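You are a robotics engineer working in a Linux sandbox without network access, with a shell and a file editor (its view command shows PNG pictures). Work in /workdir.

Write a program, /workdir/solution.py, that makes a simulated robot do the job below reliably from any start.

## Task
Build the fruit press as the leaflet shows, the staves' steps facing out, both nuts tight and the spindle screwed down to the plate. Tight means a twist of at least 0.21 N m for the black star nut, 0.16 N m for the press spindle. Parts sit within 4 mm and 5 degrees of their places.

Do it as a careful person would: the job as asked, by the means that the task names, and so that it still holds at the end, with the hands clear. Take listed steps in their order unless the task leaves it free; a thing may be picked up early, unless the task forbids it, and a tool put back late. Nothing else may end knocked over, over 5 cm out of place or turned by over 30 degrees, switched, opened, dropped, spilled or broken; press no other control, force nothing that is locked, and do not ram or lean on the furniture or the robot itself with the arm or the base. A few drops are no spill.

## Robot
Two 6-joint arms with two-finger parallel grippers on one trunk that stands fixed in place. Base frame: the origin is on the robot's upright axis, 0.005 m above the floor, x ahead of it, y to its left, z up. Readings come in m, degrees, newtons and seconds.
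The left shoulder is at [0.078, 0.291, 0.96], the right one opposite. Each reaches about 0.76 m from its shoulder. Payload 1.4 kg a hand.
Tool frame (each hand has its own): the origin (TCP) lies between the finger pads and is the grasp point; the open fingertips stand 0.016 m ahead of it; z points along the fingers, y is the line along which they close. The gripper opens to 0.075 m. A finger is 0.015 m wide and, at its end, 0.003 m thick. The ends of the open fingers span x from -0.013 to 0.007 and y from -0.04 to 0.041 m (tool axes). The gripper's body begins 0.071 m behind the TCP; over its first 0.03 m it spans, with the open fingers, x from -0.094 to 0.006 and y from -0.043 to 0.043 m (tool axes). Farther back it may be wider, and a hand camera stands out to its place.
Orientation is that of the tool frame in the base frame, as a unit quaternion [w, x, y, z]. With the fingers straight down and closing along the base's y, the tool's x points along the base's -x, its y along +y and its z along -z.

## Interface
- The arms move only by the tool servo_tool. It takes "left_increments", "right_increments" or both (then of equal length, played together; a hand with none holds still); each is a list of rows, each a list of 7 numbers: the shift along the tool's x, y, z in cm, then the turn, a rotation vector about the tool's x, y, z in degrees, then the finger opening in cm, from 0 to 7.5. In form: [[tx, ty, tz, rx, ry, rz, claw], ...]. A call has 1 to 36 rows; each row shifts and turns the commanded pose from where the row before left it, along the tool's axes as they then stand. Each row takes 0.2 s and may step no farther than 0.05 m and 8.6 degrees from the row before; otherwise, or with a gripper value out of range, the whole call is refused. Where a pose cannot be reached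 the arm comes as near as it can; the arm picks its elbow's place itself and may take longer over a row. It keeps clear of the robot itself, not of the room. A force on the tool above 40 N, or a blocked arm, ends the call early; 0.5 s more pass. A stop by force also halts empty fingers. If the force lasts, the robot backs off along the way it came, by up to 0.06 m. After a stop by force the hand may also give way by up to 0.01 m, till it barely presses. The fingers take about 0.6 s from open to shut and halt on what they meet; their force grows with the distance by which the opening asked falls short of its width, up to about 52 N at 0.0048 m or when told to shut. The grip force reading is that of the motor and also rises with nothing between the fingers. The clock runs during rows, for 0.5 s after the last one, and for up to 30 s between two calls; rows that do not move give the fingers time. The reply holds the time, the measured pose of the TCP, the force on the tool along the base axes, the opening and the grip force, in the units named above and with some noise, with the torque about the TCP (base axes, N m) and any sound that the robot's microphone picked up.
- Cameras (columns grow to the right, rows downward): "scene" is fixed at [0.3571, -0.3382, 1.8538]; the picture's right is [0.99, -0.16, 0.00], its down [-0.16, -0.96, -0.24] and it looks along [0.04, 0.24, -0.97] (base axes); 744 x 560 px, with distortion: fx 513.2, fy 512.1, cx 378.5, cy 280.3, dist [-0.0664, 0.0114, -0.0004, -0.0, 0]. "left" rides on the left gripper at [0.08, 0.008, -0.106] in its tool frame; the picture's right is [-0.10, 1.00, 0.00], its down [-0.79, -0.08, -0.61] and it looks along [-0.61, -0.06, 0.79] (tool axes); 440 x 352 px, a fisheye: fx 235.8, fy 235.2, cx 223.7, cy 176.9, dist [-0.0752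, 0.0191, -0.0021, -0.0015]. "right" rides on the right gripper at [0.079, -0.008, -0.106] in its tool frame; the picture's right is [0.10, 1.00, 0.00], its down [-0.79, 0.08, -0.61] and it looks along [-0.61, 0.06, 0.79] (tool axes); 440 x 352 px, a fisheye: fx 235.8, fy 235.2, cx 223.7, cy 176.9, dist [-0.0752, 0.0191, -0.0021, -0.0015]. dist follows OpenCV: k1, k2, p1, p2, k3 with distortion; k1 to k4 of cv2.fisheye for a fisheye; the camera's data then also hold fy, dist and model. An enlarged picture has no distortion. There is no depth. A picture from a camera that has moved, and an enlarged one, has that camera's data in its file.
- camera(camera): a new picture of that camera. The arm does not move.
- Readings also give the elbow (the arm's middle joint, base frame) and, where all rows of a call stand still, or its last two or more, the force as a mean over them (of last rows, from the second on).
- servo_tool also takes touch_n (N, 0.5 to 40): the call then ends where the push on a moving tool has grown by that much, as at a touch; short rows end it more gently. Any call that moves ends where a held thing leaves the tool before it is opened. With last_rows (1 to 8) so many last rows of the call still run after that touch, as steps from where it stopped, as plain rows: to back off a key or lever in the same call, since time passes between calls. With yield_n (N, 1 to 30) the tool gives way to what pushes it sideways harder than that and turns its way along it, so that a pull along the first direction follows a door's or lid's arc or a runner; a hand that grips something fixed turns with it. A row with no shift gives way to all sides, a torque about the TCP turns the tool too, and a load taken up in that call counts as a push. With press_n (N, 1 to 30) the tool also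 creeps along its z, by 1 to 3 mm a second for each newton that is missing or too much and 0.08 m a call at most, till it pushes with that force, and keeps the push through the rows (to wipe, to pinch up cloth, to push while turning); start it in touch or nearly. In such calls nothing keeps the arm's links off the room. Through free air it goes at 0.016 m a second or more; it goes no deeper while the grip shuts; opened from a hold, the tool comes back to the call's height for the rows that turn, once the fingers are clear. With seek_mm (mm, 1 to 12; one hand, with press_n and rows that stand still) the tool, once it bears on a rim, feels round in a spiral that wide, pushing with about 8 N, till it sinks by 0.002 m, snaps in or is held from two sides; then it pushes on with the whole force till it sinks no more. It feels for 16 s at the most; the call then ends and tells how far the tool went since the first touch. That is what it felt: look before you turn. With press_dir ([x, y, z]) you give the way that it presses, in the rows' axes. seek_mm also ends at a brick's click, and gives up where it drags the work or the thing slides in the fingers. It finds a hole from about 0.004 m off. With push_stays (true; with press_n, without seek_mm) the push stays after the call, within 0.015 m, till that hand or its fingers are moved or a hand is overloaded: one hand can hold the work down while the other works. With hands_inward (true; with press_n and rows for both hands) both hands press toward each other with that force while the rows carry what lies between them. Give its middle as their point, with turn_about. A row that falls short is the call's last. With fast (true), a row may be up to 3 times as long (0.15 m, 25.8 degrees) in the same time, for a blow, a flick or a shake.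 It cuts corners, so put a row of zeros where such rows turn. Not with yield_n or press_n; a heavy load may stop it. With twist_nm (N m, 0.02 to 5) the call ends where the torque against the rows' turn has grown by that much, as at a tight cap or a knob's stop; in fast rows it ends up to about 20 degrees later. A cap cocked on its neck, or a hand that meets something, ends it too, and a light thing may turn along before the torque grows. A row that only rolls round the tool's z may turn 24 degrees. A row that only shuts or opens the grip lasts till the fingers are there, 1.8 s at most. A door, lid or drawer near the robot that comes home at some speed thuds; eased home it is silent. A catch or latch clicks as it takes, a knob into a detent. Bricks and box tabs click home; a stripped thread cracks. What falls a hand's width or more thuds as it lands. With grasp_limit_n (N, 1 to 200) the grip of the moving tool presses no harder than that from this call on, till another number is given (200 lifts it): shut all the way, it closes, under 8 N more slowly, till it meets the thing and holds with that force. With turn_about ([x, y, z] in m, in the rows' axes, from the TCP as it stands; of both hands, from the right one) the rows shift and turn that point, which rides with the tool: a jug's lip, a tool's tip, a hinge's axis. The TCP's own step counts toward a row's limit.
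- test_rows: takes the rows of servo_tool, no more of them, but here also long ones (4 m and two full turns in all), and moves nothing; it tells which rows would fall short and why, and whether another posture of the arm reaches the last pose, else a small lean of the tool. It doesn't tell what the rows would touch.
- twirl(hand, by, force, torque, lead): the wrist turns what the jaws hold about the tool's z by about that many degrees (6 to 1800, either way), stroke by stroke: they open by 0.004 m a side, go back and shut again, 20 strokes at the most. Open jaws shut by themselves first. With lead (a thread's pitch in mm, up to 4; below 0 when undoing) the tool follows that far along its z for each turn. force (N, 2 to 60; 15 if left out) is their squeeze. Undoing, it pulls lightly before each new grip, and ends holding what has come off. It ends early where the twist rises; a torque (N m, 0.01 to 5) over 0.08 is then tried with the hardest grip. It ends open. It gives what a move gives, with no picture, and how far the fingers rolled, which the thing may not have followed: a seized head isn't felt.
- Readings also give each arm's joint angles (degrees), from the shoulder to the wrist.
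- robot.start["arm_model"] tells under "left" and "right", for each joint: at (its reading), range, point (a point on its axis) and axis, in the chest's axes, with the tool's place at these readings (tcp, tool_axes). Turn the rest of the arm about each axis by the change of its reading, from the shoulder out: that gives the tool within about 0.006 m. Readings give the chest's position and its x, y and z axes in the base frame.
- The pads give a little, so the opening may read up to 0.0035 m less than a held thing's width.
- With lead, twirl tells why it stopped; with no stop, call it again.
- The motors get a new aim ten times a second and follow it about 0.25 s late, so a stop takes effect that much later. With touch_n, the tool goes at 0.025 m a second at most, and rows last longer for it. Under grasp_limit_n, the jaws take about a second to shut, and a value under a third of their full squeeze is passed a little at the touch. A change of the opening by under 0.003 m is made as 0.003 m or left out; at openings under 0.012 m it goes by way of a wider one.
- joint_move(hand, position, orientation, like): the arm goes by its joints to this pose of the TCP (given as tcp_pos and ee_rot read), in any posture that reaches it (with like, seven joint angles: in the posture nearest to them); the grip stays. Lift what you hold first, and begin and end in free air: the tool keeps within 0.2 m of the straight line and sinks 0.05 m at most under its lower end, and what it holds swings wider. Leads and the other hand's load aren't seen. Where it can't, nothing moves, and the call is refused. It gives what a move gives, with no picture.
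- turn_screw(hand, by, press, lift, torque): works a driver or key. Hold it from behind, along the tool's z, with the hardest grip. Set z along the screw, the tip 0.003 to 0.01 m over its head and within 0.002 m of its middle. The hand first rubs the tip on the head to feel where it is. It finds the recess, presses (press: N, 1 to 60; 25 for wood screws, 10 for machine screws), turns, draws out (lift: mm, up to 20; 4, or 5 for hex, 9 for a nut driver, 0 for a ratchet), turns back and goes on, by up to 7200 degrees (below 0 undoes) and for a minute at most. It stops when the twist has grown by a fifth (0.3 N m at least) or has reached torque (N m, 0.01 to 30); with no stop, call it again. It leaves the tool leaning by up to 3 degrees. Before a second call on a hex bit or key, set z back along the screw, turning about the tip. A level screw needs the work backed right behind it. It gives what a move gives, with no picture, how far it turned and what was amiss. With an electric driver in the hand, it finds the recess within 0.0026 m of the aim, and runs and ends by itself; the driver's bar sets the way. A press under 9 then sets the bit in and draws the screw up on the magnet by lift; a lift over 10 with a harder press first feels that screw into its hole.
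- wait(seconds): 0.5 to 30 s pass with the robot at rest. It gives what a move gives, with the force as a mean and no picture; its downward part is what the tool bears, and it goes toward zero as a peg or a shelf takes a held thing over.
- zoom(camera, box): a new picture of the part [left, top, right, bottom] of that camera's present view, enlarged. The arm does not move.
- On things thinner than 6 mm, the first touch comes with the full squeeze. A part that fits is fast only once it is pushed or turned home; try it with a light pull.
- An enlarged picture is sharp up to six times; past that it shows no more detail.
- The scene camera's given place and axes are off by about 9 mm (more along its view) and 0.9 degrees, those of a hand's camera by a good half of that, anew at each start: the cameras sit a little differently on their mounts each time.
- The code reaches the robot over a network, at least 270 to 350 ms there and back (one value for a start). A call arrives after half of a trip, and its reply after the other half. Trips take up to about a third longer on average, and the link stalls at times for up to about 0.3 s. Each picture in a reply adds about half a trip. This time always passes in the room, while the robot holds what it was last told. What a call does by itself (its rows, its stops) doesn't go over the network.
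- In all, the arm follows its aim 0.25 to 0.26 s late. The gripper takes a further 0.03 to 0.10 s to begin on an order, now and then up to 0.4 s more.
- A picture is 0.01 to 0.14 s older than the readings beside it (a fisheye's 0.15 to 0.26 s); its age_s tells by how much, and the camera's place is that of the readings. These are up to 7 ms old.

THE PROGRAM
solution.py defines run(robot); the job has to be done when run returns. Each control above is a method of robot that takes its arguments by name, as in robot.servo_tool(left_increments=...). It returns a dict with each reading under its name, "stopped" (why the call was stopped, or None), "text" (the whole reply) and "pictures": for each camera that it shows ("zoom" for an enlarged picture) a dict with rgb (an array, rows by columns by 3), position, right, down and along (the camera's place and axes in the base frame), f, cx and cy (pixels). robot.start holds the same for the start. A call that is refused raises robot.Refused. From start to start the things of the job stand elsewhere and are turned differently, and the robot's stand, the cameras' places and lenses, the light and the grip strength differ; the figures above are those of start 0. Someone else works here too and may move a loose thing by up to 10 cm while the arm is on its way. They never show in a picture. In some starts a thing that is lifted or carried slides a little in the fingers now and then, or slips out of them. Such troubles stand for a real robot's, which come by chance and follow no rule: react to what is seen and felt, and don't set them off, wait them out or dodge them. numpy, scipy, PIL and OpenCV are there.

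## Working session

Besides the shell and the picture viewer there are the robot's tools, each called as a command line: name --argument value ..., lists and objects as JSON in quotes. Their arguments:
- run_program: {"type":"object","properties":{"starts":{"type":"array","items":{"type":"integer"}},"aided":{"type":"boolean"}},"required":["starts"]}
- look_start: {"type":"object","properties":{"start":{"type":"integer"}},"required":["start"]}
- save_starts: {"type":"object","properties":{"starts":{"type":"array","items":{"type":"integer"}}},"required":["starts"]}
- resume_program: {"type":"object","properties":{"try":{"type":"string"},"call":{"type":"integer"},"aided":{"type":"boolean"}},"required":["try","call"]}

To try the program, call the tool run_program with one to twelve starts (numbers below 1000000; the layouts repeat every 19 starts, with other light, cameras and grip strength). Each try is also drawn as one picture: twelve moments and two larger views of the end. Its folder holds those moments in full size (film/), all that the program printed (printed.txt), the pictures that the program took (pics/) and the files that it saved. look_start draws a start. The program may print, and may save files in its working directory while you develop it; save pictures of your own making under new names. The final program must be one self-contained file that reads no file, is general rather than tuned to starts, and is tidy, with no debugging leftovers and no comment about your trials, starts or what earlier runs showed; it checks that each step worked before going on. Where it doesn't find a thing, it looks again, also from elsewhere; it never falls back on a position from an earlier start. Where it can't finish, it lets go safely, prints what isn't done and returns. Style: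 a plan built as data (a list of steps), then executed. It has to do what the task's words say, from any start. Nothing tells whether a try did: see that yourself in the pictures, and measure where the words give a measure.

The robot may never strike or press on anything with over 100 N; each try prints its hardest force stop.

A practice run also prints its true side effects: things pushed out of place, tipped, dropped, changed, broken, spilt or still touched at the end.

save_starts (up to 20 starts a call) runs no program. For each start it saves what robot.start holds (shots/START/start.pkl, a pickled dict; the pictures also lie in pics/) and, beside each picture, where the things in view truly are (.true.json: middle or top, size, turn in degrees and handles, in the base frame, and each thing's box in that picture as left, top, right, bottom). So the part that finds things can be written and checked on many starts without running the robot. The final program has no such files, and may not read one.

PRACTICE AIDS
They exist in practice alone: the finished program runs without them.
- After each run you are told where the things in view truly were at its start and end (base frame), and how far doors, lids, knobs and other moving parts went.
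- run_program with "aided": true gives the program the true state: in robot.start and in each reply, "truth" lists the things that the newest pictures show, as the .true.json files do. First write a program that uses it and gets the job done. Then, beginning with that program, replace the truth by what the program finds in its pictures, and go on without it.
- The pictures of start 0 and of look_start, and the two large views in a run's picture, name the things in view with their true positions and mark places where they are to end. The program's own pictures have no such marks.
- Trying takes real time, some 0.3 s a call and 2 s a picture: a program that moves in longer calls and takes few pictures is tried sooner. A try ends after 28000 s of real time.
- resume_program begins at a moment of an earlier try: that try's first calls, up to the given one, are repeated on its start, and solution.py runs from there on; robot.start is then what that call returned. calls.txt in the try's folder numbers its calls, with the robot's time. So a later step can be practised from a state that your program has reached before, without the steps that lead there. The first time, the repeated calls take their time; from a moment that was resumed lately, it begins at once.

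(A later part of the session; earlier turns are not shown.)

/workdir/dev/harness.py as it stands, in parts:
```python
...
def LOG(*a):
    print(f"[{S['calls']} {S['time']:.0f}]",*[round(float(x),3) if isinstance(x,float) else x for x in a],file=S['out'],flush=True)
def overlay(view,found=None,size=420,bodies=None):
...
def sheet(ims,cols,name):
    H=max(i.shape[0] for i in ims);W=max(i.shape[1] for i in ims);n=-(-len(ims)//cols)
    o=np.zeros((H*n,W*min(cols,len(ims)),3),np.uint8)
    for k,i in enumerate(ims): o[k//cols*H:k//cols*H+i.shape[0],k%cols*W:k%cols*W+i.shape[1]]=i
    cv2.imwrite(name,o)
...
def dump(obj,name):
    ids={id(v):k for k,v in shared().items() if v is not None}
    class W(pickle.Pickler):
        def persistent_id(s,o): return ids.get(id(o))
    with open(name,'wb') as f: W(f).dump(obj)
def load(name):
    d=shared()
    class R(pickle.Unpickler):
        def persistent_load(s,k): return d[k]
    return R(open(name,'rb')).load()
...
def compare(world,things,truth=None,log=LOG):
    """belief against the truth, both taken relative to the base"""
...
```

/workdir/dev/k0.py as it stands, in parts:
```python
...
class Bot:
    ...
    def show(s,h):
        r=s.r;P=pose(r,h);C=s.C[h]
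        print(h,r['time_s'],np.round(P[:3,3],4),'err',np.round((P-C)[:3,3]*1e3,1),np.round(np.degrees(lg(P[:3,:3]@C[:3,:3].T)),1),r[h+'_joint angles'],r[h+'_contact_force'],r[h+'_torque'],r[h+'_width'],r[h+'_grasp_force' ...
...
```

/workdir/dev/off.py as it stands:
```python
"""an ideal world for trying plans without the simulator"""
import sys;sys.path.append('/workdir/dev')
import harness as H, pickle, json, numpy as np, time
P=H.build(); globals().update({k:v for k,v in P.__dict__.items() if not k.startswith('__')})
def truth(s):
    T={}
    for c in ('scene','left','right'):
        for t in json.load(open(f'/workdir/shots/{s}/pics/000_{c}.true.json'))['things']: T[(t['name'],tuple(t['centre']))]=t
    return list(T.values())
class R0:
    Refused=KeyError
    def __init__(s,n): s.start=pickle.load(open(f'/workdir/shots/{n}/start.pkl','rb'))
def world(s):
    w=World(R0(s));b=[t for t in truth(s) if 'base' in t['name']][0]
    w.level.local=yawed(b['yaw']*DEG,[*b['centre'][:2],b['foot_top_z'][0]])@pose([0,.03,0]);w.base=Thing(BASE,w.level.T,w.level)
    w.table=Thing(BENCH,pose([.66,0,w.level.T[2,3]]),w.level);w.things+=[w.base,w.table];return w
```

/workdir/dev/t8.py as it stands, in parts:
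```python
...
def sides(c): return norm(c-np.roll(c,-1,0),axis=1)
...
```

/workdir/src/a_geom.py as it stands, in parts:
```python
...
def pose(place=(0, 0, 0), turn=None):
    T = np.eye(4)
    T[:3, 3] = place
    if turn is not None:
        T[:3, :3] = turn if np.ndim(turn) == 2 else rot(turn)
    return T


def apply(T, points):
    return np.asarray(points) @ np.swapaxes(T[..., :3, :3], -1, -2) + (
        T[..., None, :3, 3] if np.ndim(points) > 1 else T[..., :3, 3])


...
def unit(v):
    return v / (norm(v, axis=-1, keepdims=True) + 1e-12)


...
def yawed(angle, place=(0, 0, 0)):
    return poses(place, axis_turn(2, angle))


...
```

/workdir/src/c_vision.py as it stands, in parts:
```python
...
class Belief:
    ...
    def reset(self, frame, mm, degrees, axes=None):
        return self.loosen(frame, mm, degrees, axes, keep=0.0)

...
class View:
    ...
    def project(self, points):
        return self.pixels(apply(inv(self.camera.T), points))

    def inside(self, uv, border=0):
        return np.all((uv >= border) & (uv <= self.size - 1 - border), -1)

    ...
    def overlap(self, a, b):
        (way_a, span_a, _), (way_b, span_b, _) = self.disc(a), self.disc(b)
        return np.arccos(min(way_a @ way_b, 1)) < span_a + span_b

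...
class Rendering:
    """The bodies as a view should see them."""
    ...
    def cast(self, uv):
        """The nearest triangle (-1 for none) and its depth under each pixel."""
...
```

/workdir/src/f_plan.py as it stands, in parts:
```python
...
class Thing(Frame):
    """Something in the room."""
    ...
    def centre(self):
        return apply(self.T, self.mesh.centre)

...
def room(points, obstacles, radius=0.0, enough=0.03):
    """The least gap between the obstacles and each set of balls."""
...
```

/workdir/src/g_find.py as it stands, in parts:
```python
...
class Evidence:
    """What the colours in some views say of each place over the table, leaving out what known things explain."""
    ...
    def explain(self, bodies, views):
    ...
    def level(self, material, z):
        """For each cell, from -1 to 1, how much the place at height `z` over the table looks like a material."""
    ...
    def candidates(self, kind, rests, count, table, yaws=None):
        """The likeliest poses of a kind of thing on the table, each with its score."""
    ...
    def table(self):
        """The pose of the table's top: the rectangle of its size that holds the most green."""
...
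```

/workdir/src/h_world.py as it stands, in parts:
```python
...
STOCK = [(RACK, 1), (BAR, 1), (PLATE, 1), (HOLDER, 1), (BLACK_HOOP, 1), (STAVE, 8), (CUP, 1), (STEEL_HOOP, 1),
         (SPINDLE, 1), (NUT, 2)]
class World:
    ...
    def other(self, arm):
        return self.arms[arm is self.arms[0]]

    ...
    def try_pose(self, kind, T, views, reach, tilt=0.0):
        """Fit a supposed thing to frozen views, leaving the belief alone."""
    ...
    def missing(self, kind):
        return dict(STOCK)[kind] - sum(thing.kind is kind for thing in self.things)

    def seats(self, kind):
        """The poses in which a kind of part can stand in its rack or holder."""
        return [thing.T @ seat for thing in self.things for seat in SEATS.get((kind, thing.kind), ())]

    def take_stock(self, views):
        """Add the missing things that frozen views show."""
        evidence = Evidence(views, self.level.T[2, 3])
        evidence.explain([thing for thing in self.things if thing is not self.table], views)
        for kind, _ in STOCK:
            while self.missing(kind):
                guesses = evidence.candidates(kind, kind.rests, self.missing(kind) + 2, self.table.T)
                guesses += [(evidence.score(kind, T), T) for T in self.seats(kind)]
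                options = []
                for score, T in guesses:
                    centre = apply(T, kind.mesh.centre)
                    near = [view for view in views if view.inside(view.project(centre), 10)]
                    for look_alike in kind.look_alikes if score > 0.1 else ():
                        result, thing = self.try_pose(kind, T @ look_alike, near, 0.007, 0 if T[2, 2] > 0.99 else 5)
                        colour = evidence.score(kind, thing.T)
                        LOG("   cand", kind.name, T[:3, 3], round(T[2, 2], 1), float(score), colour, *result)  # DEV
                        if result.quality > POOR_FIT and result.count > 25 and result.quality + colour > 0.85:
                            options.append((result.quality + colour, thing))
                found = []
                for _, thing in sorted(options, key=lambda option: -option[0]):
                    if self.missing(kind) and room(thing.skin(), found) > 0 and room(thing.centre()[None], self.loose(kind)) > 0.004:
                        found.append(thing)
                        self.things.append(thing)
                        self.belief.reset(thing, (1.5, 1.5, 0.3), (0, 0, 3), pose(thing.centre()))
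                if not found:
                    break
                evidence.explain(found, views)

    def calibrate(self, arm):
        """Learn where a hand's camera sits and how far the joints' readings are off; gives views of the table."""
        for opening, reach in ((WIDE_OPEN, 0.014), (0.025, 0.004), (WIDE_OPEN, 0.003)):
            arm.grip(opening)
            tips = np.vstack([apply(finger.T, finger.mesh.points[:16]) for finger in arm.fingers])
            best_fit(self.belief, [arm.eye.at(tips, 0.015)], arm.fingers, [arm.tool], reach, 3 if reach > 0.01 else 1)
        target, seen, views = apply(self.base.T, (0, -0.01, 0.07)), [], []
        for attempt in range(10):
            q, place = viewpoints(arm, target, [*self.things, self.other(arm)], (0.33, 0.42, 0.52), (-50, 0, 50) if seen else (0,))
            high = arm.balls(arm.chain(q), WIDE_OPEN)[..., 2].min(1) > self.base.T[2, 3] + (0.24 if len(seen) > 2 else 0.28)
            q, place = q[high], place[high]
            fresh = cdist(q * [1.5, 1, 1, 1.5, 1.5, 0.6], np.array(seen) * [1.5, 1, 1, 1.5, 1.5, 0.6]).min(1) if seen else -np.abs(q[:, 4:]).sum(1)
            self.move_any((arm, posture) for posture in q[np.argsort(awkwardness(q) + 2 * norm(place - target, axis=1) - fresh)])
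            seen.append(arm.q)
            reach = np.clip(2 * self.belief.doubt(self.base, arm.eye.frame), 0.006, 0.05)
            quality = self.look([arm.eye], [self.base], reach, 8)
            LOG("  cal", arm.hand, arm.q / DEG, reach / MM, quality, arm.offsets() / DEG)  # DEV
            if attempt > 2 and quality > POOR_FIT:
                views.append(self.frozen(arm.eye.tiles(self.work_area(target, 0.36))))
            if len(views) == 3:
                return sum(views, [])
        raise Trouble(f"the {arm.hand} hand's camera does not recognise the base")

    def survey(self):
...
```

run_program --starts '[6,10,11,12,13,14,15,16,17,18]'

```text
start 6: the program ran to its end; ended at 130 s after 75 calls; force stops 0; side effects: none; picture: runs/016_start6/film.png
truly, at the start (base frame, m): fruit press base middle [0.477, -0.34, 0.845], turned -130.0 degrees; white juice cup middle [0.297, -0.29, 0.758], turned -135.0 degrees; oak stave middle [0.435, -0.068, 0.789], turned -90.0 degrees; oak stave middle [0.382, -0.185, 0.789], turned -126.0 degrees; oak stave middle [0.661, 0.095, 0.789], turned 38.0 degrees; oak stave middle [0.332, -0.195, 0.789], turned 49.0 degrees; oak stave middle [0.717, -0.295, 0.789], turned 66.0 degrees; oak stave middle [0.593, -0.449, 0.789], turned 140.0 degrees; oak stave middle [0.433, -0.136, 0.789], turned 101.0 degrees; oak stave middle [0.696, 0.062, 0.789], turned -19.0 degrees; wide black hoop middle [0.76, -0.106, 0.749], turned -117.0 degrees; narrow steel hoop middle [0.291, -0.688, 0.749], turned 15.0 degrees; oak pressing plate middle [0.279, -0.446, 0.789], turned 144.0 degrees; red crossbar middle [0.165, -0.409, 0.752], turned -126.0 degrees; black star nut middle [0.664, -0.24, 0.749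], turned -155.0 degrees; black star nut middle [0.484, -0.01, 0.749], turned 162.0 degrees
truly, at the end (base frame, m): fruit press base middle [0.477, -0.34, 0.845], turned -130.0 degrees; white juice cup middle [0.297, -0.29, 0.758], turned -135.0 degrees; oak stave middle [0.435, -0.068, 0.789], turned -90.0 degrees; oak stave middle [0.382, -0.185, 0.789], turned -126.0 degrees; oak stave middle [0.661, 0.095, 0.789], turned 38.0 degrees; oak stave middle [0.332, -0.195, 0.789], turned 49.0 degrees; oak stave middle [0.717, -0.295, 0.789], turned 66.0 degrees; oak stave middle [0.593, -0.449, 0.789], turned 140.0 degrees; oak stave middle [0.433, -0.136, 0.789], turned 101.0 degrees; oak stave middle [0.696, 0.062, 0.789], turned -19.0 degrees; wide black hoop middle [0.76, -0.106, 0.749], turned -117.0 degrees; narrow steel hoop middle [0.291, -0.688, 0.749], turned 15.0 degrees; oak pressing plate middle [0.279, -0.446, 0.789], turned 144.0 degrees; red crossbar middle [0.165, -0.409, 0.752], turned -126.0 degrees; black star nut middle [0.664, -0.24, 0.749], turned -155.0 degrees; black star nut middle [0.484, -0.01, 0.749], turned 162.0 degrees

start 10: the program ran to its end; ended at 132 s after 73 calls; force stops 0; side effects: none; picture: runs/016_start10/film.png
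truly, at the start (base frame, m): fruit press base middle [0.596, -0.106, 0.837], turned -83.0 degrees; white juice cup middle [0.397, -0.194, 0.751], turned 75.0 degrees; oak stave middle [0.458, 0.286, 0.781], turned 32.0 degrees; oak stave middle [0.408, 0.025, 0.781], turned 178.0 degrees; oak stave middle [0.645, 0.079, 0.781], turned -128.0 degrees; oak stave middle [0.373, 0.348, 0.781], turned 78.0 degrees; oak stave middle [0.358, 0.039, 0.781], turned -124.0 degrees; oak stave middle [0.575, 0.048, 0.781], turned 0.0 degrees; oak stave middle [0.573, 0.194, 0.781], turned 120.0 degrees; oak stave middle [0.355, 0.117, 0.781], turned -8.0 degrees; wide black hoop middle [0.722, 0.267, 0.742], turned -67.0 degrees; narrow steel hoop middle [0.773, -0.427, 0.742], turned 168.0 degrees; oak pressing plate middle [0.481, -0.318, 0.782], turned -77.0 degrees; red crossbar middle [0.389, -0.427, 0.745], turned -82.0 degrees; black star nut middle [0.401, -0.038, 0.742], turned 142.0 degrees; black star nut middle [0.392, -0.096, 0.742], turned 16.0 degrees
truly, at the end (base frame, m): fruit press base middle [0.596, -0.106, 0.837], turned -83.0 degrees; white juice cup middle [0.397, -0.194, 0.751], turned 75.0 degrees; oak stave middle [0.458, 0.286, 0.781], turned 32.0 degrees; oak stave middle [0.408, 0.025, 0.781], turned 178.0 degrees; oak stave middle [0.645, 0.079, 0.781], turned -128.0 degrees; oak stave middle [0.373, 0.348, 0.781], turned 78.0 degrees; oak stave middle [0.358, 0.039, 0.781], turned -124.0 degrees; oak stave middle [0.575, 0.048, 0.781], turned 0.0 degrees; oak stave middle [0.573, 0.194, 0.781], turned 120.0 degrees; oak stave middle [0.355, 0.117, 0.781], turned -8.0 degrees; wide black hoop middle [0.722, 0.267, 0.742], turned -67.0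 degrees; narrow steel hoop middle [0.773, -0.427, 0.742], turned 168.0 degrees; oak pressing plate middle [0.481, -0.318, 0.782], turned -77.0 degrees; red crossbar middle [0.389, -0.427, 0.745], turned -82.0 degrees; black star nut middle [0.401, -0.038, 0.742], turned 142.0 degrees; black star nut middle [0.392, -0.096, 0.742], turned 16.0 degrees

start 11: the program ran to its end; ended at 131 s after 73 calls; force stops 0; side effects: none; picture: runs/016_start11/film.png
truly, at the start (base frame, m): fruit press base middle [0.603, -0.152, 0.84], turned -96.0 degrees; white juice cup middle [0.413, -0.22, 0.753], turned 165.0 degrees; oak stave middle [0.417, 0.106, 0.784], turned -128.0 degrees; oak stave middle [0.533, 0.347, 0.784], turned -167.0 degrees; oak stave middle [0.604, 0.283, 0.784], turned -69.0 degrees; oak stave middle [0.697, -0.004, 0.784], turned -161.0 degrees; oak stave middle [0.43, 0.177, 0.784], turned -16.0 degrees; oak stave middle [0.447, -0.076, 0.784], turned -106.0 degrees; oak stave middle [0.498, 0.274, 0.784], turned 165.0 degrees; oak stave middle [0.576, 0.068, 0.784], turned 138.0 degrees; wide black hoop middle [0.741, 0.207, 0.744], turned -10.0 degrees; narrow steel hoop middle [0.726, -0.475, 0.744], turned -165.0 degrees; oak pressing plate middle [0.493, -0.363, 0.784], turned -64.0 degrees; red crossbar middle [0.358, -0.444, 0.747], turned 89.0 degrees; black star nut middle [0.436, -0.13, 0.744], turned 144.0 degrees; black star nut middle [0.458, -0.012, 0.744], turned -26.0 degrees
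truly, at the end (base frame, m): fruit press base middle [0.603, -0.152, 0.84], turned -96.0 degrees; white juice cup middle [0.413, -0.22, 0.753], turned 165.0 degrees; oak stave middle [0.417, 0.106, 0.784], turned -128.0 degrees; oak stave middle [0.533, 0.347, 0.784], turned -167.0 degrees; oak stave middle [0.604, 0.283, 0.784], turned -69.0 degrees; oak stave middle [0.697, -0.004, 0.784], turned -161.0 degrees; oak stave middle [0.43, 0.177, 0.784], turned -16.0 degrees; oak stave middle [0.447, -0.076, 0.784], turned -106.0 degrees; oak stave middle [0.498, 0.274, 0.784], turned 165.0 degrees; oak stave middle [0.576, 0.068, 0.784], turned 138.0 degrees; wide black hoop middle [0.741, 0.207, 0.744], turned -10.0 degrees; narrow steel hoop middle [0.726, -0.475, 0.744], turned -165.0 degrees; oak pressing plate middle [0.493, -0.363, 0.784], turned -64.0 degrees; red crossbar middle [0.358, -0.444, 0.747], turned 89.0 degrees; black star nut middle [0.436, -0.13, 0.744], turned 144.0 degrees; black star nut middle [0.458, -0.012, 0.744], turned -26.0 degrees

start 12: the program ran to its end; ended at 136 s after 77 calls; force stops 0; side effects: none; picture: runs/016_start12/film.png
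truly, at the start (base frame, m): fruit press base middle [0.53, -0.193, 0.842], turned -127.0 degrees; white juice cup middle [0.324, -0.158, 0.755], turned -123.0 degrees; oak stave middle [0.644, -0.039, 0.786], turned 136.0 degrees; oak stave middle [0.696, 0.046, 0.786], turned 5.0 degrees; oak stave middle [0.485, -0.007, 0.786], turned -140.0 degrees; oak stave middle [0.376, -0.088, 0.786], turned 176.0 degrees; oak stave middle [0.732, -0.226, 0.786], turned -121.0 degrees; oak stave middle [0.451, 0.077, 0.786], turned 146.0 degrees; oak stave middle [0.601, 0.242, 0.786], turned -97.0 degrees; oak stave middle [0.419, 0.052, 0.786], turned -44.0 degrees; wide black hoop middle [0.886, -0.05, 0.746], turned -93.0 degrees; narrow steel hoop middle [0.396, -0.444, 0.746], turned 69.0 degrees; oak pressing plate middle [0.309, -0.281, 0.786], turned -123.0 degrees; red crossbar middle [0.193, -0.273, 0.749], turned -133.0 degrees; black star nut middle [0.406, 0.0, 0.746], turned 153.0 degrees; black star nut middle [0.521, 0.147, 0.746], turned 106.0 degrees
truly, at the end (base frame, m): fruit press base middle [0.53, -0.193, 0.842], turned -127.0 degrees; white juice cup middle [0.324, -0.158, 0.755], turned -123.0 degrees; oak stave middle [0.644, -0.039, 0.786], turned 136.0 degrees; oak stave middle [0.696, 0.046, 0.786], turned 5.0 degrees; oak stave middle [0.485, -0.007, 0.786], turned -140.0 degrees; oak stave middle [0.376, -0.088, 0.786], turned 176.0 degrees; oak stave middle [0.732, -0.226, 0.786], turned -121.0 degrees; oak stave middle [0.451, 0.077, 0.786], turned 146.0 degrees; oak stave middle [0.601, 0.242, 0.786], turned -97.0 degrees; oak stave middle [0.419, 0.052, 0.786], turned -44.0 degrees; wide black hoop middle [0.886, -0.05, 0.746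], turned -93.0 degrees; narrow steel hoop middle [0.396, -0.444, 0.746], turned 69.0 degrees; oak pressing plate middle [0.309, -0.281, 0.786], turned -123.0 degrees; red crossbar middle [0.193, -0.273, 0.749], turned -133.0 degrees; black star nut middle [0.406, 0.0, 0.746], turned 153.0 degrees; black star nut middle [0.521, 0.147, 0.746], turned 106.0 degrees

start 13: the program ran to its end; ended at 144 s after 73 calls; force stops 0; side effects: none; picture: runs/016_start13/film.png
truly, at the start (base frame, m): fruit press base middle [0.689, 0.076, 0.85], turned -73.0 degrees; white juice cup middle [0.602, 0.303, 0.763], turned 9.0 degrees; oak stave middle [0.438, 0.163, 0.794], turned 105.0 degrees; oak stave middle [0.562, 0.414, 0.794], turned -128.0 degrees; oak stave middle [0.459, 0.471, 0.794], turned -77.0 degrees; oak stave middle [0.693, 0.256, 0.794], turned 129.0 degrees; oak stave middle [0.788, 0.3, 0.794], turned -21.0 degrees; oak stave middle [0.506, 0.033, 0.794], turned -34.0 degrees; oak stave middle [0.424, 0.286, 0.794], turned 137.0 degrees; oak stave middle [0.397, 0.396, 0.794], turned 51.0 degrees; wide black hoop middle [0.693, 0.47, 0.754], turned -176.0 degrees; narrow steel hoop middle [0.78, -0.206, 0.754], turned -100.0 degrees; oak pressing plate middle [0.604, -0.171, 0.794], turned -103.0 degrees; red crossbar middle [0.502, -0.236, 0.757], turned -79.0 degrees; black star nut middle [0.445, 0.042, 0.754], turned 139.0 degrees; black star nut middle [0.485, -0.047, 0.754], turned -31.0 degrees
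truly, at the end (base frame, m): fruit press base middle [0.689, 0.076, 0.85], turned -73.0 degrees; white juice cup middle [0.602, 0.303, 0.763], turned 9.0 degrees; oak stave middle [0.438, 0.163, 0.794], turned 105.0 degrees; oak stave middle [0.562, 0.414, 0.794], turned -128.0 degrees; oak stave middle [0.459, 0.471, 0.794], turned -77.0 degrees; oak stave middle [0.693, 0.256, 0.794], turned 129.0 degrees; oak stave middle [0.788, 0.3, 0.794], turned -21.0 degrees; oak stave middle [0.506, 0.033, 0.794], turned -34.0 degrees; oak stave middle [0.424, 0.286, 0.794], turned 137.0 degrees; oak stave middle [0.397, 0.396, 0.794], turned 51.0 degrees; wide black hoop middle [0.693, 0.47, 0.754], turned -176.0 degrees; narrow steel hoop middle [0.78, -0.206, 0.754], turned -100.0 degrees; oak pressing plate middle [0.604, -0.171, 0.794], turned -103.0 degrees; red crossbar middle [0.502, -0.236, 0.757], turned -79.0 degrees; black star nut middle [0.445, 0.042, 0.754], turned 139.0 degrees; black star nut middle [0.485, -0.047, 0.754], turned -31.0 degrees

start 14: the program ran to its end; ended at 137 s after 73 calls; force stops 0; side effects: none; picture: runs/016_start14/film.png
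truly, at the start (base frame, m): fruit press base middle [0.618, -0.067, 0.84], turned -89.0 degrees; white juice cup middle [0.451, -0.161, 0.754], turned 172.0 degrees; oak stave middle [0.546, 0.226, 0.784], turned -84.0 degrees; oak stave middle [0.404, 0.364, 0.784], turned -154.0 degrees; oak stave middle [0.431, -0.012, 0.784], turned -171.0 degrees; oak stave middle [0.387, 0.284, 0.784], turned -3.0 degrees; oak stave middle [0.541, 0.394, 0.784], turned 71.0 degrees; oak stave middle [0.49, 0.236, 0.792], turned -89.0 degrees; oak stave middle [0.548, 0.343, 0.784], turned 135.0 degrees; oak stave middle [0.461, 0.03, 0.784], turned -155.0 degrees; wide black hoop middle [0.675, 0.185, 0.745], turned -87.0 degrees; narrow steel hoop middle [0.673, -0.311, 0.745], turned 108.0 degrees; oak pressing plate middle [0.508, -0.28, 0.785], turned -95.0 degrees; red crossbar middle [0.395, -0.451, 0.748], turned 77.0 degrees; black star nut middle [0.385, 0.072, 0.745], turned 152.0 degrees; black star nut middle [0.411, -0.076, 0.745], turned -110.0 degrees
truly, at the end (base frame, m): fruit press base middle [0.618, -0.067, 0.84], turned -89.0 degrees; white juice cup middle [0.451, -0.161, 0.754], turned 172.0 degrees; oak stave middle [0.546, 0.226, 0.784], turned -84.0 degrees; oak stave middle [0.404, 0.364, 0.784], turned -154.0 degrees; oak stave middle [0.431, -0.012, 0.784], turned -171.0 degrees; oak stave middle [0.387, 0.284, 0.784], turned -3.0 degrees; oak stave middle [0.541, 0.394, 0.784], turned 71.0 degrees; oak stave middle [0.49, 0.236, 0.792], turned -89.0 degrees; oak stave middle [0.548, 0.343, 0.784], turned 135.0 degrees; oak stave middle [0.461, 0.03, 0.784], turned -155.0 degrees; wide black hoop middle [0.675, 0.185, 0.745], turned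 -87.0 degrees; narrow steel hoop middle [0.673, -0.311, 0.745], turned 108.0 degrees; oak pressing plate middle [0.508, -0.28, 0.785], turned -95.0 degrees; red crossbar middle [0.395, -0.451, 0.748], turned 77.0 degrees; black star nut middle [0.385, 0.072, 0.745], turned 152.0 degrees; black star nut middle [0.411, -0.076, 0.745], turned -110.0 degrees

start 15: the program ran to its end; ended at 142 s after 76 calls; force stops 0; side effects: none; picture: runs/016_start15/film.png
truly, at the start (base frame, m): fruit press base middle [0.524, -0.108, 0.838], turned -124.0 degrees; white juice cup middle [0.328, -0.057, 0.752], turned 150.0 degrees; oak stave middle [0.546, 0.27, 0.782], turned -94.0 degrees; oak stave middle [0.48, 0.161, 0.782], turned -37.0 degrees; oak stave middle [0.729, 0.298, 0.782], turned 51.0 degrees; oak stave middle [0.388, 0.012, 0.782], turned 167.0 degrees; oak stave middle [0.654, 0.364, 0.782], turned 113.0 degrees; oak stave middle [0.603, 0.068, 0.782], turned 92.0 degrees; oak stave middle [0.48, 0.102, 0.782], turned -13.0 degrees; oak stave middle [0.491, 0.21, 0.782], turned -137.0 degrees; wide black hoop middle [0.751, 0.058, 0.743], turned -127.0 degrees; narrow steel hoop middle [0.406, -0.334, 0.743], turned -30.0 degrees; oak pressing plate middle [0.31, -0.193, 0.783], turned -130.0 degrees; red crossbar middle [0.161, -0.219, 0.746], turned -138.0 degrees; black star nut middle [0.442, 0.057, 0.743], turned -58.0 degrees; black star nut middle [0.417, 0.137, 0.743], turned 121.0 degrees
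truly, at the end (base frame, m): fruit press base middle [0.524, -0.108, 0.838], turned -124.0 degrees; white juice cup middle [0.328, -0.057, 0.752], turned 150.0 degrees; oak stave middle [0.546, 0.27, 0.782], turned -94.0 degrees; oak stave middle [0.48, 0.161, 0.782], turned -37.0 degrees; oak stave middle [0.729, 0.298, 0.782], turned 51.0 degrees; oak stave middle [0.388, 0.012, 0.782], turned 167.0 degrees; oak stave middle [0.654, 0.364, 0.782], turned 113.0 degrees; oak stave middle [0.603, 0.068, 0.782], turned 92.0 degrees; oak stave middle [0.48, 0.102, 0.782], turned -13.0 degrees; oak stave middle [0.491, 0.21, 0.782], turned -137.0 degrees; wide black hoop middle [0.751, 0.058, 0.743], turned -127.0 degrees; narrow steel hoop middle [0.406, -0.334, 0.743], turned -30.0 degrees; oak pressing plate middle [0.31, -0.193, 0.783], turned -130.0 degrees; red crossbar middle [0.161, -0.219, 0.746], turned -138.0 degrees; black star nut middle [0.442, 0.057, 0.743], turned -58.0 degrees; black star nut middle [0.417, 0.137, 0.743], turned 121.0 degrees

start 16: the program ran to its end; ended at 137 s after 73 calls; force stops 0; side effects: none; picture: runs/016_start16/film.png
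truly, at the start (base frame, m): fruit press base middle [0.613, -0.137, 0.835], turned -100.0 degrees; white juice cup middle [0.384, -0.176, 0.748], turned -137.0 degrees; oak stave middle [0.638, 0.094, 0.779], turned -118.0 degrees; oak stave middle [0.517, 0.346, 0.779], turned 86.0 degrees; oak stave middle [0.458, -0.043, 0.779], turned -109.0 degrees; oak stave middle [0.42, 0.197, 0.779], turned -79.0 degrees; oak stave middle [0.596, 0.233, 0.779], turned 130.0 degrees; oak stave middle [0.422, 0.275, 0.779], turned -171.0 degrees; oak stave middle [0.618, 0.289, 0.779], turned -130.0 degrees; oak stave middle [0.387, 0.074, 0.779], turned -118.0 degrees; wide black hoop middle [0.727, 0.231, 0.739], turned -97.0 degrees; narrow steel hoop middle [0.642, -0.429, 0.739], turned 121.0 degrees; oak pressing plate middle [0.474, -0.322, 0.779], turned -96.0 degrees; red crossbar middle [0.371, -0.353, 0.742], turned 82.0 degrees; black star nut middle [0.461, 0.021, 0.739], turned 104.0 degrees; black star nut middle [0.375, -0.004, 0.739], turned 93.0 degrees
truly, at the end (base frame, m): fruit press base middle [0.613, -0.137, 0.835], turned -100.0 degrees; white juice cup middle [0.384, -0.176, 0.748], turned -137.0 degrees; oak stave middle [0.638, 0.094, 0.779], turned -118.0 degrees; oak stave middle [0.517, 0.346, 0.779], turned 86.0 degrees; oak stave middle [0.458, -0.043, 0.779], turned -109.0 degrees; oak stave middle [0.42, 0.197, 0.779], turned -79.0 degrees; oak stave middle [0.596, 0.233, 0.779], turned 130.0 degrees; oak stave middle [0.422, 0.275, 0.779], turned -171.0 degrees; oak stave middle [0.618, 0.289, 0.779], turned -130.0 degrees; oak stave middle [0.387, 0.074, 0.779], turned -118.0 degrees; wide black hoop middle [0.727, 0.231,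 0.739], turned -97.0 degrees; narrow steel hoop middle [0.642, -0.429, 0.739], turned 121.0 degrees; oak pressing plate middle [0.474, -0.322, 0.779], turned -96.0 degrees; red crossbar middle [0.371, -0.353, 0.742], turned 82.0 degrees; black star nut middle [0.461, 0.021, 0.739], turned 104.0 degrees; black star nut middle [0.375, -0.004, 0.739], turned 93.0 degrees

start 17: the program ran to its end; ended at 125 s after 73 calls; force stops 0; side effects: none; picture: runs/016_start17/film.png
truly, at the start (base frame, m): fruit press base middle [0.565, -0.127, 0.835], turned -101.0 degrees; white juice cup middle [0.352, -0.219, 0.748], turned 95.0 degrees; oak stave middle [0.399, 0.3, 0.779], turned -129.0 degrees; oak stave middle [0.346, 0.183, 0.779], turned -36.0 degrees; oak stave middle [0.354, 0.067, 0.779], turned 98.0 degrees; oak stave middle [0.392, -0.011, 0.779], turned -57.0 degrees; oak stave middle [0.495, 0.087, 0.779], turned -120.0 degrees; oak stave middle [0.548, 0.265, 0.779], turned -22.0 degrees; oak stave middle [0.737, 0.046, 0.779], turned 119.0 degrees; oak stave middle [0.442, 0.352, 0.779], turned 166.0 degrees; wide black hoop middle [0.6, 0.124, 0.739], turned -93.0 degrees; narrow steel hoop middle [0.596, -0.472, 0.739], turned -65.0 degrees; oak pressing plate middle [0.413, -0.331, 0.779], turned -90.0 degrees; red crossbar middle [0.323, -0.514, 0.742], turned -94.0 degrees; black star nut middle [0.385, -0.077, 0.739], turned -61.0 degrees; black star nut middle [0.331, -0.131, 0.739], turned -176.0 degrees
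truly, at the end (base frame, m): fruit press base middle [0.565, -0.127, 0.835], turned -101.0 degrees; white juice cup middle [0.352, -0.219, 0.748], turned 95.0 degrees; oak stave middle [0.399, 0.3, 0.779], turned -129.0 degrees; oak stave middle [0.346, 0.183, 0.779], turned -36.0 degrees; oak stave middle [0.354, 0.067, 0.779], turned 98.0 degrees; oak stave middle [0.392, -0.011, 0.779], turned -57.0 degrees; oak stave middle [0.495, 0.087, 0.779], turned -120.0 degrees; oak stave middle [0.548, 0.265, 0.779], turned -22.0 degrees; oak stave middle [0.737, 0.046, 0.779], turned 119.0 degrees; oak stave middle [0.442, 0.352, 0.779], turned 166.0 degrees; wide black hoop middle [0.6, 0.124, 0.739], turned -93.0 degrees; narrow steel hoop middle [0.596, -0.472, 0.739], turned -65.0 degrees; oak pressing plate middle [0.413, -0.331, 0.779], turned -90.0 degrees; red crossbar middle [0.323, -0.514, 0.742], turned -94.0 degrees; black star nut middle [0.385, -0.077, 0.739], turned -61.0 degrees; black star nut middle [0.331, -0.131, 0.739], turned -176.0 degrees

start 18: the program ran to its end; ended at 127 s after 72 calls; force stops 0; side effects: none; picture: runs/016_start18/film.png
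truly, at the start (base frame, m): fruit press base middle [0.592, -0.103, 0.842], turned -94.0 degrees; white juice cup middle [0.401, -0.173, 0.756], turned -116.0 degrees; oak stave middle [0.398, 0.057, 0.786], turned -25.0 degrees; oak stave middle [0.408, 0.195, 0.786], turned 139.0 degrees; oak stave middle [0.444, -0.018, 0.786], turned 89.0 degrees; oak stave middle [0.54, 0.345, 0.786], turned 175.0 degrees; oak stave middle [0.602, 0.316, 0.786], turned 157.0 degrees; oak stave middle [0.751, -0.012, 0.786], turned -57.0 degrees; oak stave middle [0.558, 0.412, 0.786], turned 52.0 degrees; oak stave middle [0.435, 0.255, 0.786], turned 4.0 degrees; wide black hoop middle [0.668, 0.178, 0.747], turned 76.0 degrees; narrow steel hoop middle [0.664, -0.385, 0.747], turned -107.0 degrees; oak pressing plate middle [0.494, -0.294, 0.787], turned -95.0 degrees; red crossbar middle [0.382, -0.364, 0.75], turned -93.0 degrees; black star nut middle [0.397, -0.005, 0.747], turned 125.0 degrees; black star nut middle [0.437, -0.074, 0.747], turned 173.0 degrees
truly, at the end (base frame, m): fruit press base middle [0.592, -0.103, 0.842], turned -94.0 degrees; white juice cup middle [0.401, -0.173, 0.756], turned -116.0 degrees; oak stave middle [0.398, 0.057, 0.786], turned -25.0 degrees; oak stave middle [0.408, 0.195, 0.786], turned 139.0 degrees; oak stave middle [0.444, -0.018, 0.786], turned 89.0 degrees; oak stave middle [0.54, 0.345, 0.786], turned 175.0 degrees; oak stave middle [0.602, 0.316, 0.786], turned 157.0 degrees; oak stave middle [0.751, -0.012, 0.786], turned -57.0 degrees; oak stave middle [0.558, 0.412, 0.786], turned 52.0 degrees; oak stave middle [0.435, 0.255, 0.786], turned 4.0 degrees; wide black hoop middle [0.668, 0.178, 0.747], turned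 76.0 degrees; narrow steel hoop middle [0.664, -0.385, 0.747], turned -107.0 degrees; oak pressing plate middle [0.494, -0.294, 0.787], turned -95.0 degrees; red crossbar middle [0.382, -0.364, 0.75], turned -93.0 degrees; black star nut middle [0.397, -0.005, 0.747], turned 125.0 degrees; black star nut middle [0.437, -0.074, 0.747], turned 173.0 degrees
```

```bash
cd /workdir && mkdir -p dev/sv && for s in $(seq 0 18); do f=$(ls runs/01[56]_start$s/ck/*survey.pkl | tail -1); cp $f dev/sv/$s.pkl; done; du -sh dev/sv runs; df -h . | tail -1
cat > dev/det.py <<'E'
from off import *
import glob
from multiprocessing import Pool
loud='-v' in sys.argv
if not loud: P.LOG=lambda *a:None
def one(a):
    if a.isdigit(): s=int(a); f=f'/workdir/dev/sv/{s}.pkl'
    else: f=glob.glob(a+'/ck/*survey.pkl')[0];s=int(a.split('start')[1])
    w,views,_=H.load(f);t=time.process_time()
    w.things=[x for x in w.things if x.kind not in dict(STOCK)]
    w.fit_table(views)
    w.take_stock(views)
    R=H.compare(w,w.things,truth(s),print if loud else lambda *a:None) if s<76 else []
    print(a,len(views),round(time.process_time()-t,1),'missing',[(k.name,w.missing(k)) for k,_ in STOCK if w.missing(k)],'off',[(th.kind.name,e.round().tolist(),round(y)) for th,t,e,y in R if norm(e)>4.5 or (abs(y)>6 and th.kind.turns<9)],flush=True)
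    if '-p' in sys.argv: H.sheet([H.overlay(v,size=400,bodies=w.things[1:]) for v in views[-16:]],4,'v/a.png')
    if a.isdigit(): H.dump((w,None,0),f'/workdir/dev/sv/w{s}.pkl')
args=[a for a in sys.argv[1:] if a[0]!='-'] or [str(s) for s in range(19)]
if len(args)==1: one(args[0])
else: Pool(2).map(one,args,1)
E
python - <<'E'
p='src/h_world.py';s=open(p).read()
a=s.index("    def take_stock(self, views):");b=s.index("    def calibrate(self, arm):")
s=s[:a]+'''    def fit_table(self, views):
        self.things.remove(self.table)
        self.table.local = self.try_pose(BENCH, self.table.T, views, 0.03)[1].local
        self.things.append(self.table)

    def clear_views(self, views, thing, most=6):
        """The views that show a supposed thing best, from different sides."""
        skin, options, chosen = thing.skin(), [], []
        for view in views:
            uv = view.project(skin)
            if view.inside(uv).mean() > 0.5:
                others = [body for body in (*self.things, *view.blockers) if body is not self.table and view.overlap(body, thing)]
                depth = apply(inv(view.camera.T), skin)[:, 2]
                shown = (view.inside(uv) & (Rendering(view, others).cast(uv)[1] > depth)).mean()
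                options.append([shown * np.sqrt(min(view.f / depth.mean(), 2000)), unit(view.camera.T[:3, 3] - skin[0]), view])
        while options and len(chosen) < most:
            options.sort(key=lambda option: option[0])
            _, way, view = options.pop()
            chosen.append(view)
            for option in options:
                option[0] *= 1 - 0.8 * np.exp(-norm(option[1] - way) ** 2 / 0.1)
        return chosen

    def recognise(self, kind, T, views, evidence):
        """Fit a supposed thing; gives its merit, from edges and colours, and the thing."""
        views = self.clear_views(views, Thing(kind, T, None))
        tilt = 0 if T[2, 2] > 0.99 else 6
        options = [self.try_pose(kind, T, views, 0.007, tilt)]
        for turn in (45, 90, 135) if kind is STAVE and not tilt else ():
            if max(result.quality for result, _ in options) < GOOD_FIT:
                options.append(self.try_pose(kind, T @ yawed(turn * DEG), views, 0.007))
        T = max(options, key=lambda option: option[0].quality)[1].T
        options = [self.try_pose(kind, T @ look_alike, views, 0.003, tilt) for look_alike in kind.look_alikes]
        result, thing = max(options, key=lambda option: option[0].quality)
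        colour = evidence.score(kind, thing.T)
        LOG("   cand", kind.name, T[:3, 3], round(T[2, 2], 1), colour, *result)  # DEV
        return (result.count > 25) * min(result.quality, (result.quality + colour) * 0.62), thing

    def take_stock(self, views, least=0.55):
        """Add the missing things that frozen views show."""
        evidence = Evidence(views, self.level.T[2, 3])
        evidence.explain([thing for thing in self.things if thing is not self.table], views)
        for fallen, (kind, _) in itertools.product((False, True), STOCK):
            while self.missing(kind):
                rests = kind.rests[1:] if fallen and kind.rests[1:] else [UPRIGHT]
                guesses = evidence.candidates(kind, rests, self.missing(kind) + 1 + fallen, self.table.T)
                guesses += [(evidence.score(kind, T), T) for T in self.seats(kind)]
                options, found = [], []
                for score, T in sorted(guesses, key=lambda guess: -guess[0]):
                    if score > 0.1:
                        options.append(self.recognise(kind, T, views, evidence))
                for merit, thing in sorted(options, key=lambda option: -option[0]):
                    solid = [other for other in self.things if other.kind not in (BENCH, LEAFLET) and (kind, other.kind) not in SEATS]
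                    if merit > least and self.missing(kind) and room(np.vstack([thing.skin(), thing.centre()]), solid) > -0.003:
                        found.append(thing)
                        self.things.append(thing)
                        self.belief.reset(thing, (1.5, 1.5, 0.3), (0, 0, 3), pose(thing.centre()))
                if not found:
                    break
                evidence.explain(found, views)

'''+s[b:]
open(p,'w').write(s)
E
cd dev && timeout 580 python det.py
```

```text
375M	dev/sv
1.5G	runs
/dev/vda        252G  3.6G   78G   5% /
0 25 19.0 missing [] off []
1 26 20.0 missing [] off []
2 26 18.9 missing [] off []
3 29 20.6 missing [] off [('steel hoop', [-3.0, 1.0, 0.0], -9)]
4 25 18.0 missing [] off []
5 29 20.0 missing [] off [('nut', [1.0, 1.0, 0.0], 13)]
6 28 17.1 missing [] off []
7 29 25.2 missing [] off [('nut', [-2.0, -0.0, 0.0], 21), ('stave', [-0.0, 0.0, -5.0], 0)]
8 29 17.0 missing [] off []
9 27 16.8 missing [] off []
10 26 15.0 missing [] off [('steel hoop', [-7.0, 2.0, 0.0], 1)]
11 26 15.5 missing [] off []
12 29 16.6 missing [] off [('nut', [-2.0, 1.0, 0.0], 17)]
13 26 15.9 missing [] off [('steel hoop', [-2.0, 1.0, 0.0], 7)]
14 26 14.6 missing [] off []
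16 26 15.2 missing [] off []
15 28 17.8 missing [('crossbar', 1)] off []
17 26 17.1 missing [] off []
18 25 16.6 missing [] off [('nut', [1.0, -1.0, 0.0], -6)]
```

```bash
cd /workdir; grep -h CHECKPOINT runs/016_start*/log.txt; ls -la --time-style=full-iso runs/016_start*/ck | grep pkl | cut -c30-; head -c 600 runs/016_start6/calls.txt; tail -n 2 runs/015_start0/calls.txt | cut -c1-200
```

```text
[73 128] CHECKPOINT survey real 129 cpu 5
[73 127] CHECKPOINT survey real 124 cpu 5
[77 131] CHECKPOINT survey real 130 cpu 5
[73 140] CHECKPOINT survey real 137 cpu 5
[73 133] CHECKPOINT survey real 128 cpu 5
[76 137] CHECKPOINT survey real 133 cpu 5
[73 133] CHECKPOINT survey real 132 cpu 5
[73 122] CHECKPOINT survey real 124 cpu 5
[72 124] CHECKPOINT survey real 125 cpu 5
[75 124] CHECKPOINT survey real 131 cpu 5
8144 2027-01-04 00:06:41.407617588 +0000 0073_128.5_survey.pkl
8144 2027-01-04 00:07:13.819618955 +0000 0073_126.8_survey.pkl
5891 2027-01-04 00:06:59.799618363 +0000 0077_131.0_survey.pkl
8144 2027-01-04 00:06:48.067617868 +0000 0073_139.6_survey.pkl
8144 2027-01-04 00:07:16.655619074 +0000 0073_133.2_survey.pkl
6642 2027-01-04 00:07:04.939618580 +0000 0076_136.7_survey.pkl
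8144 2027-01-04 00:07:01.015618415 +0000 0073_132.7_survey.pkl
8144 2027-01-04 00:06:37.215617411 +0000 0073_121.7_survey.pkl
6943 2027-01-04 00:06:53.003618077 +0000 0072_123.7_survey.pkl
4690 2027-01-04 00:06:43.295617667 +0000 0075_124.5_survey.pkl
1 5.5 s servo_tool
2 10.8 s servo_tool
3 11.1 s zoom
4 12.2 s zoom
5 14.0 s servo_tool
6 14.4 s zoom
7 16.3 s servo_tool
8 16.6 s zoom
9 18.3 s servo_tool
10 18.6 s zoom
11 25.8 s servo_tool
12 26.1 s zoom
13 28.9 s servo_tool
14 29.2 s zoom
15 32.5 s servo_tool
16 32.9 s zoom
17 37.6 s servo_tool
18 37.9 s zoom
19 38.5 s zoom
20 39.0 s zoom
21 45.1 s servo_tool
22 45.5 s zoom
23 46.0 s zoom
24 49.3 s servo_tool
25 49.7 s zoom
26 50.2 s zoom
27 50.8 s zoom
28 53.8 s servo_tool
29 54.2 s zoom
30 54.7 s zoom
31 57.8 s servo_tool
32 58.1 s zoom
33 58.6 s zoom
34 67.0 s servo_tool
35 68.2 s servo_71 117.6 s zoom
72 118.1 s zoom
```

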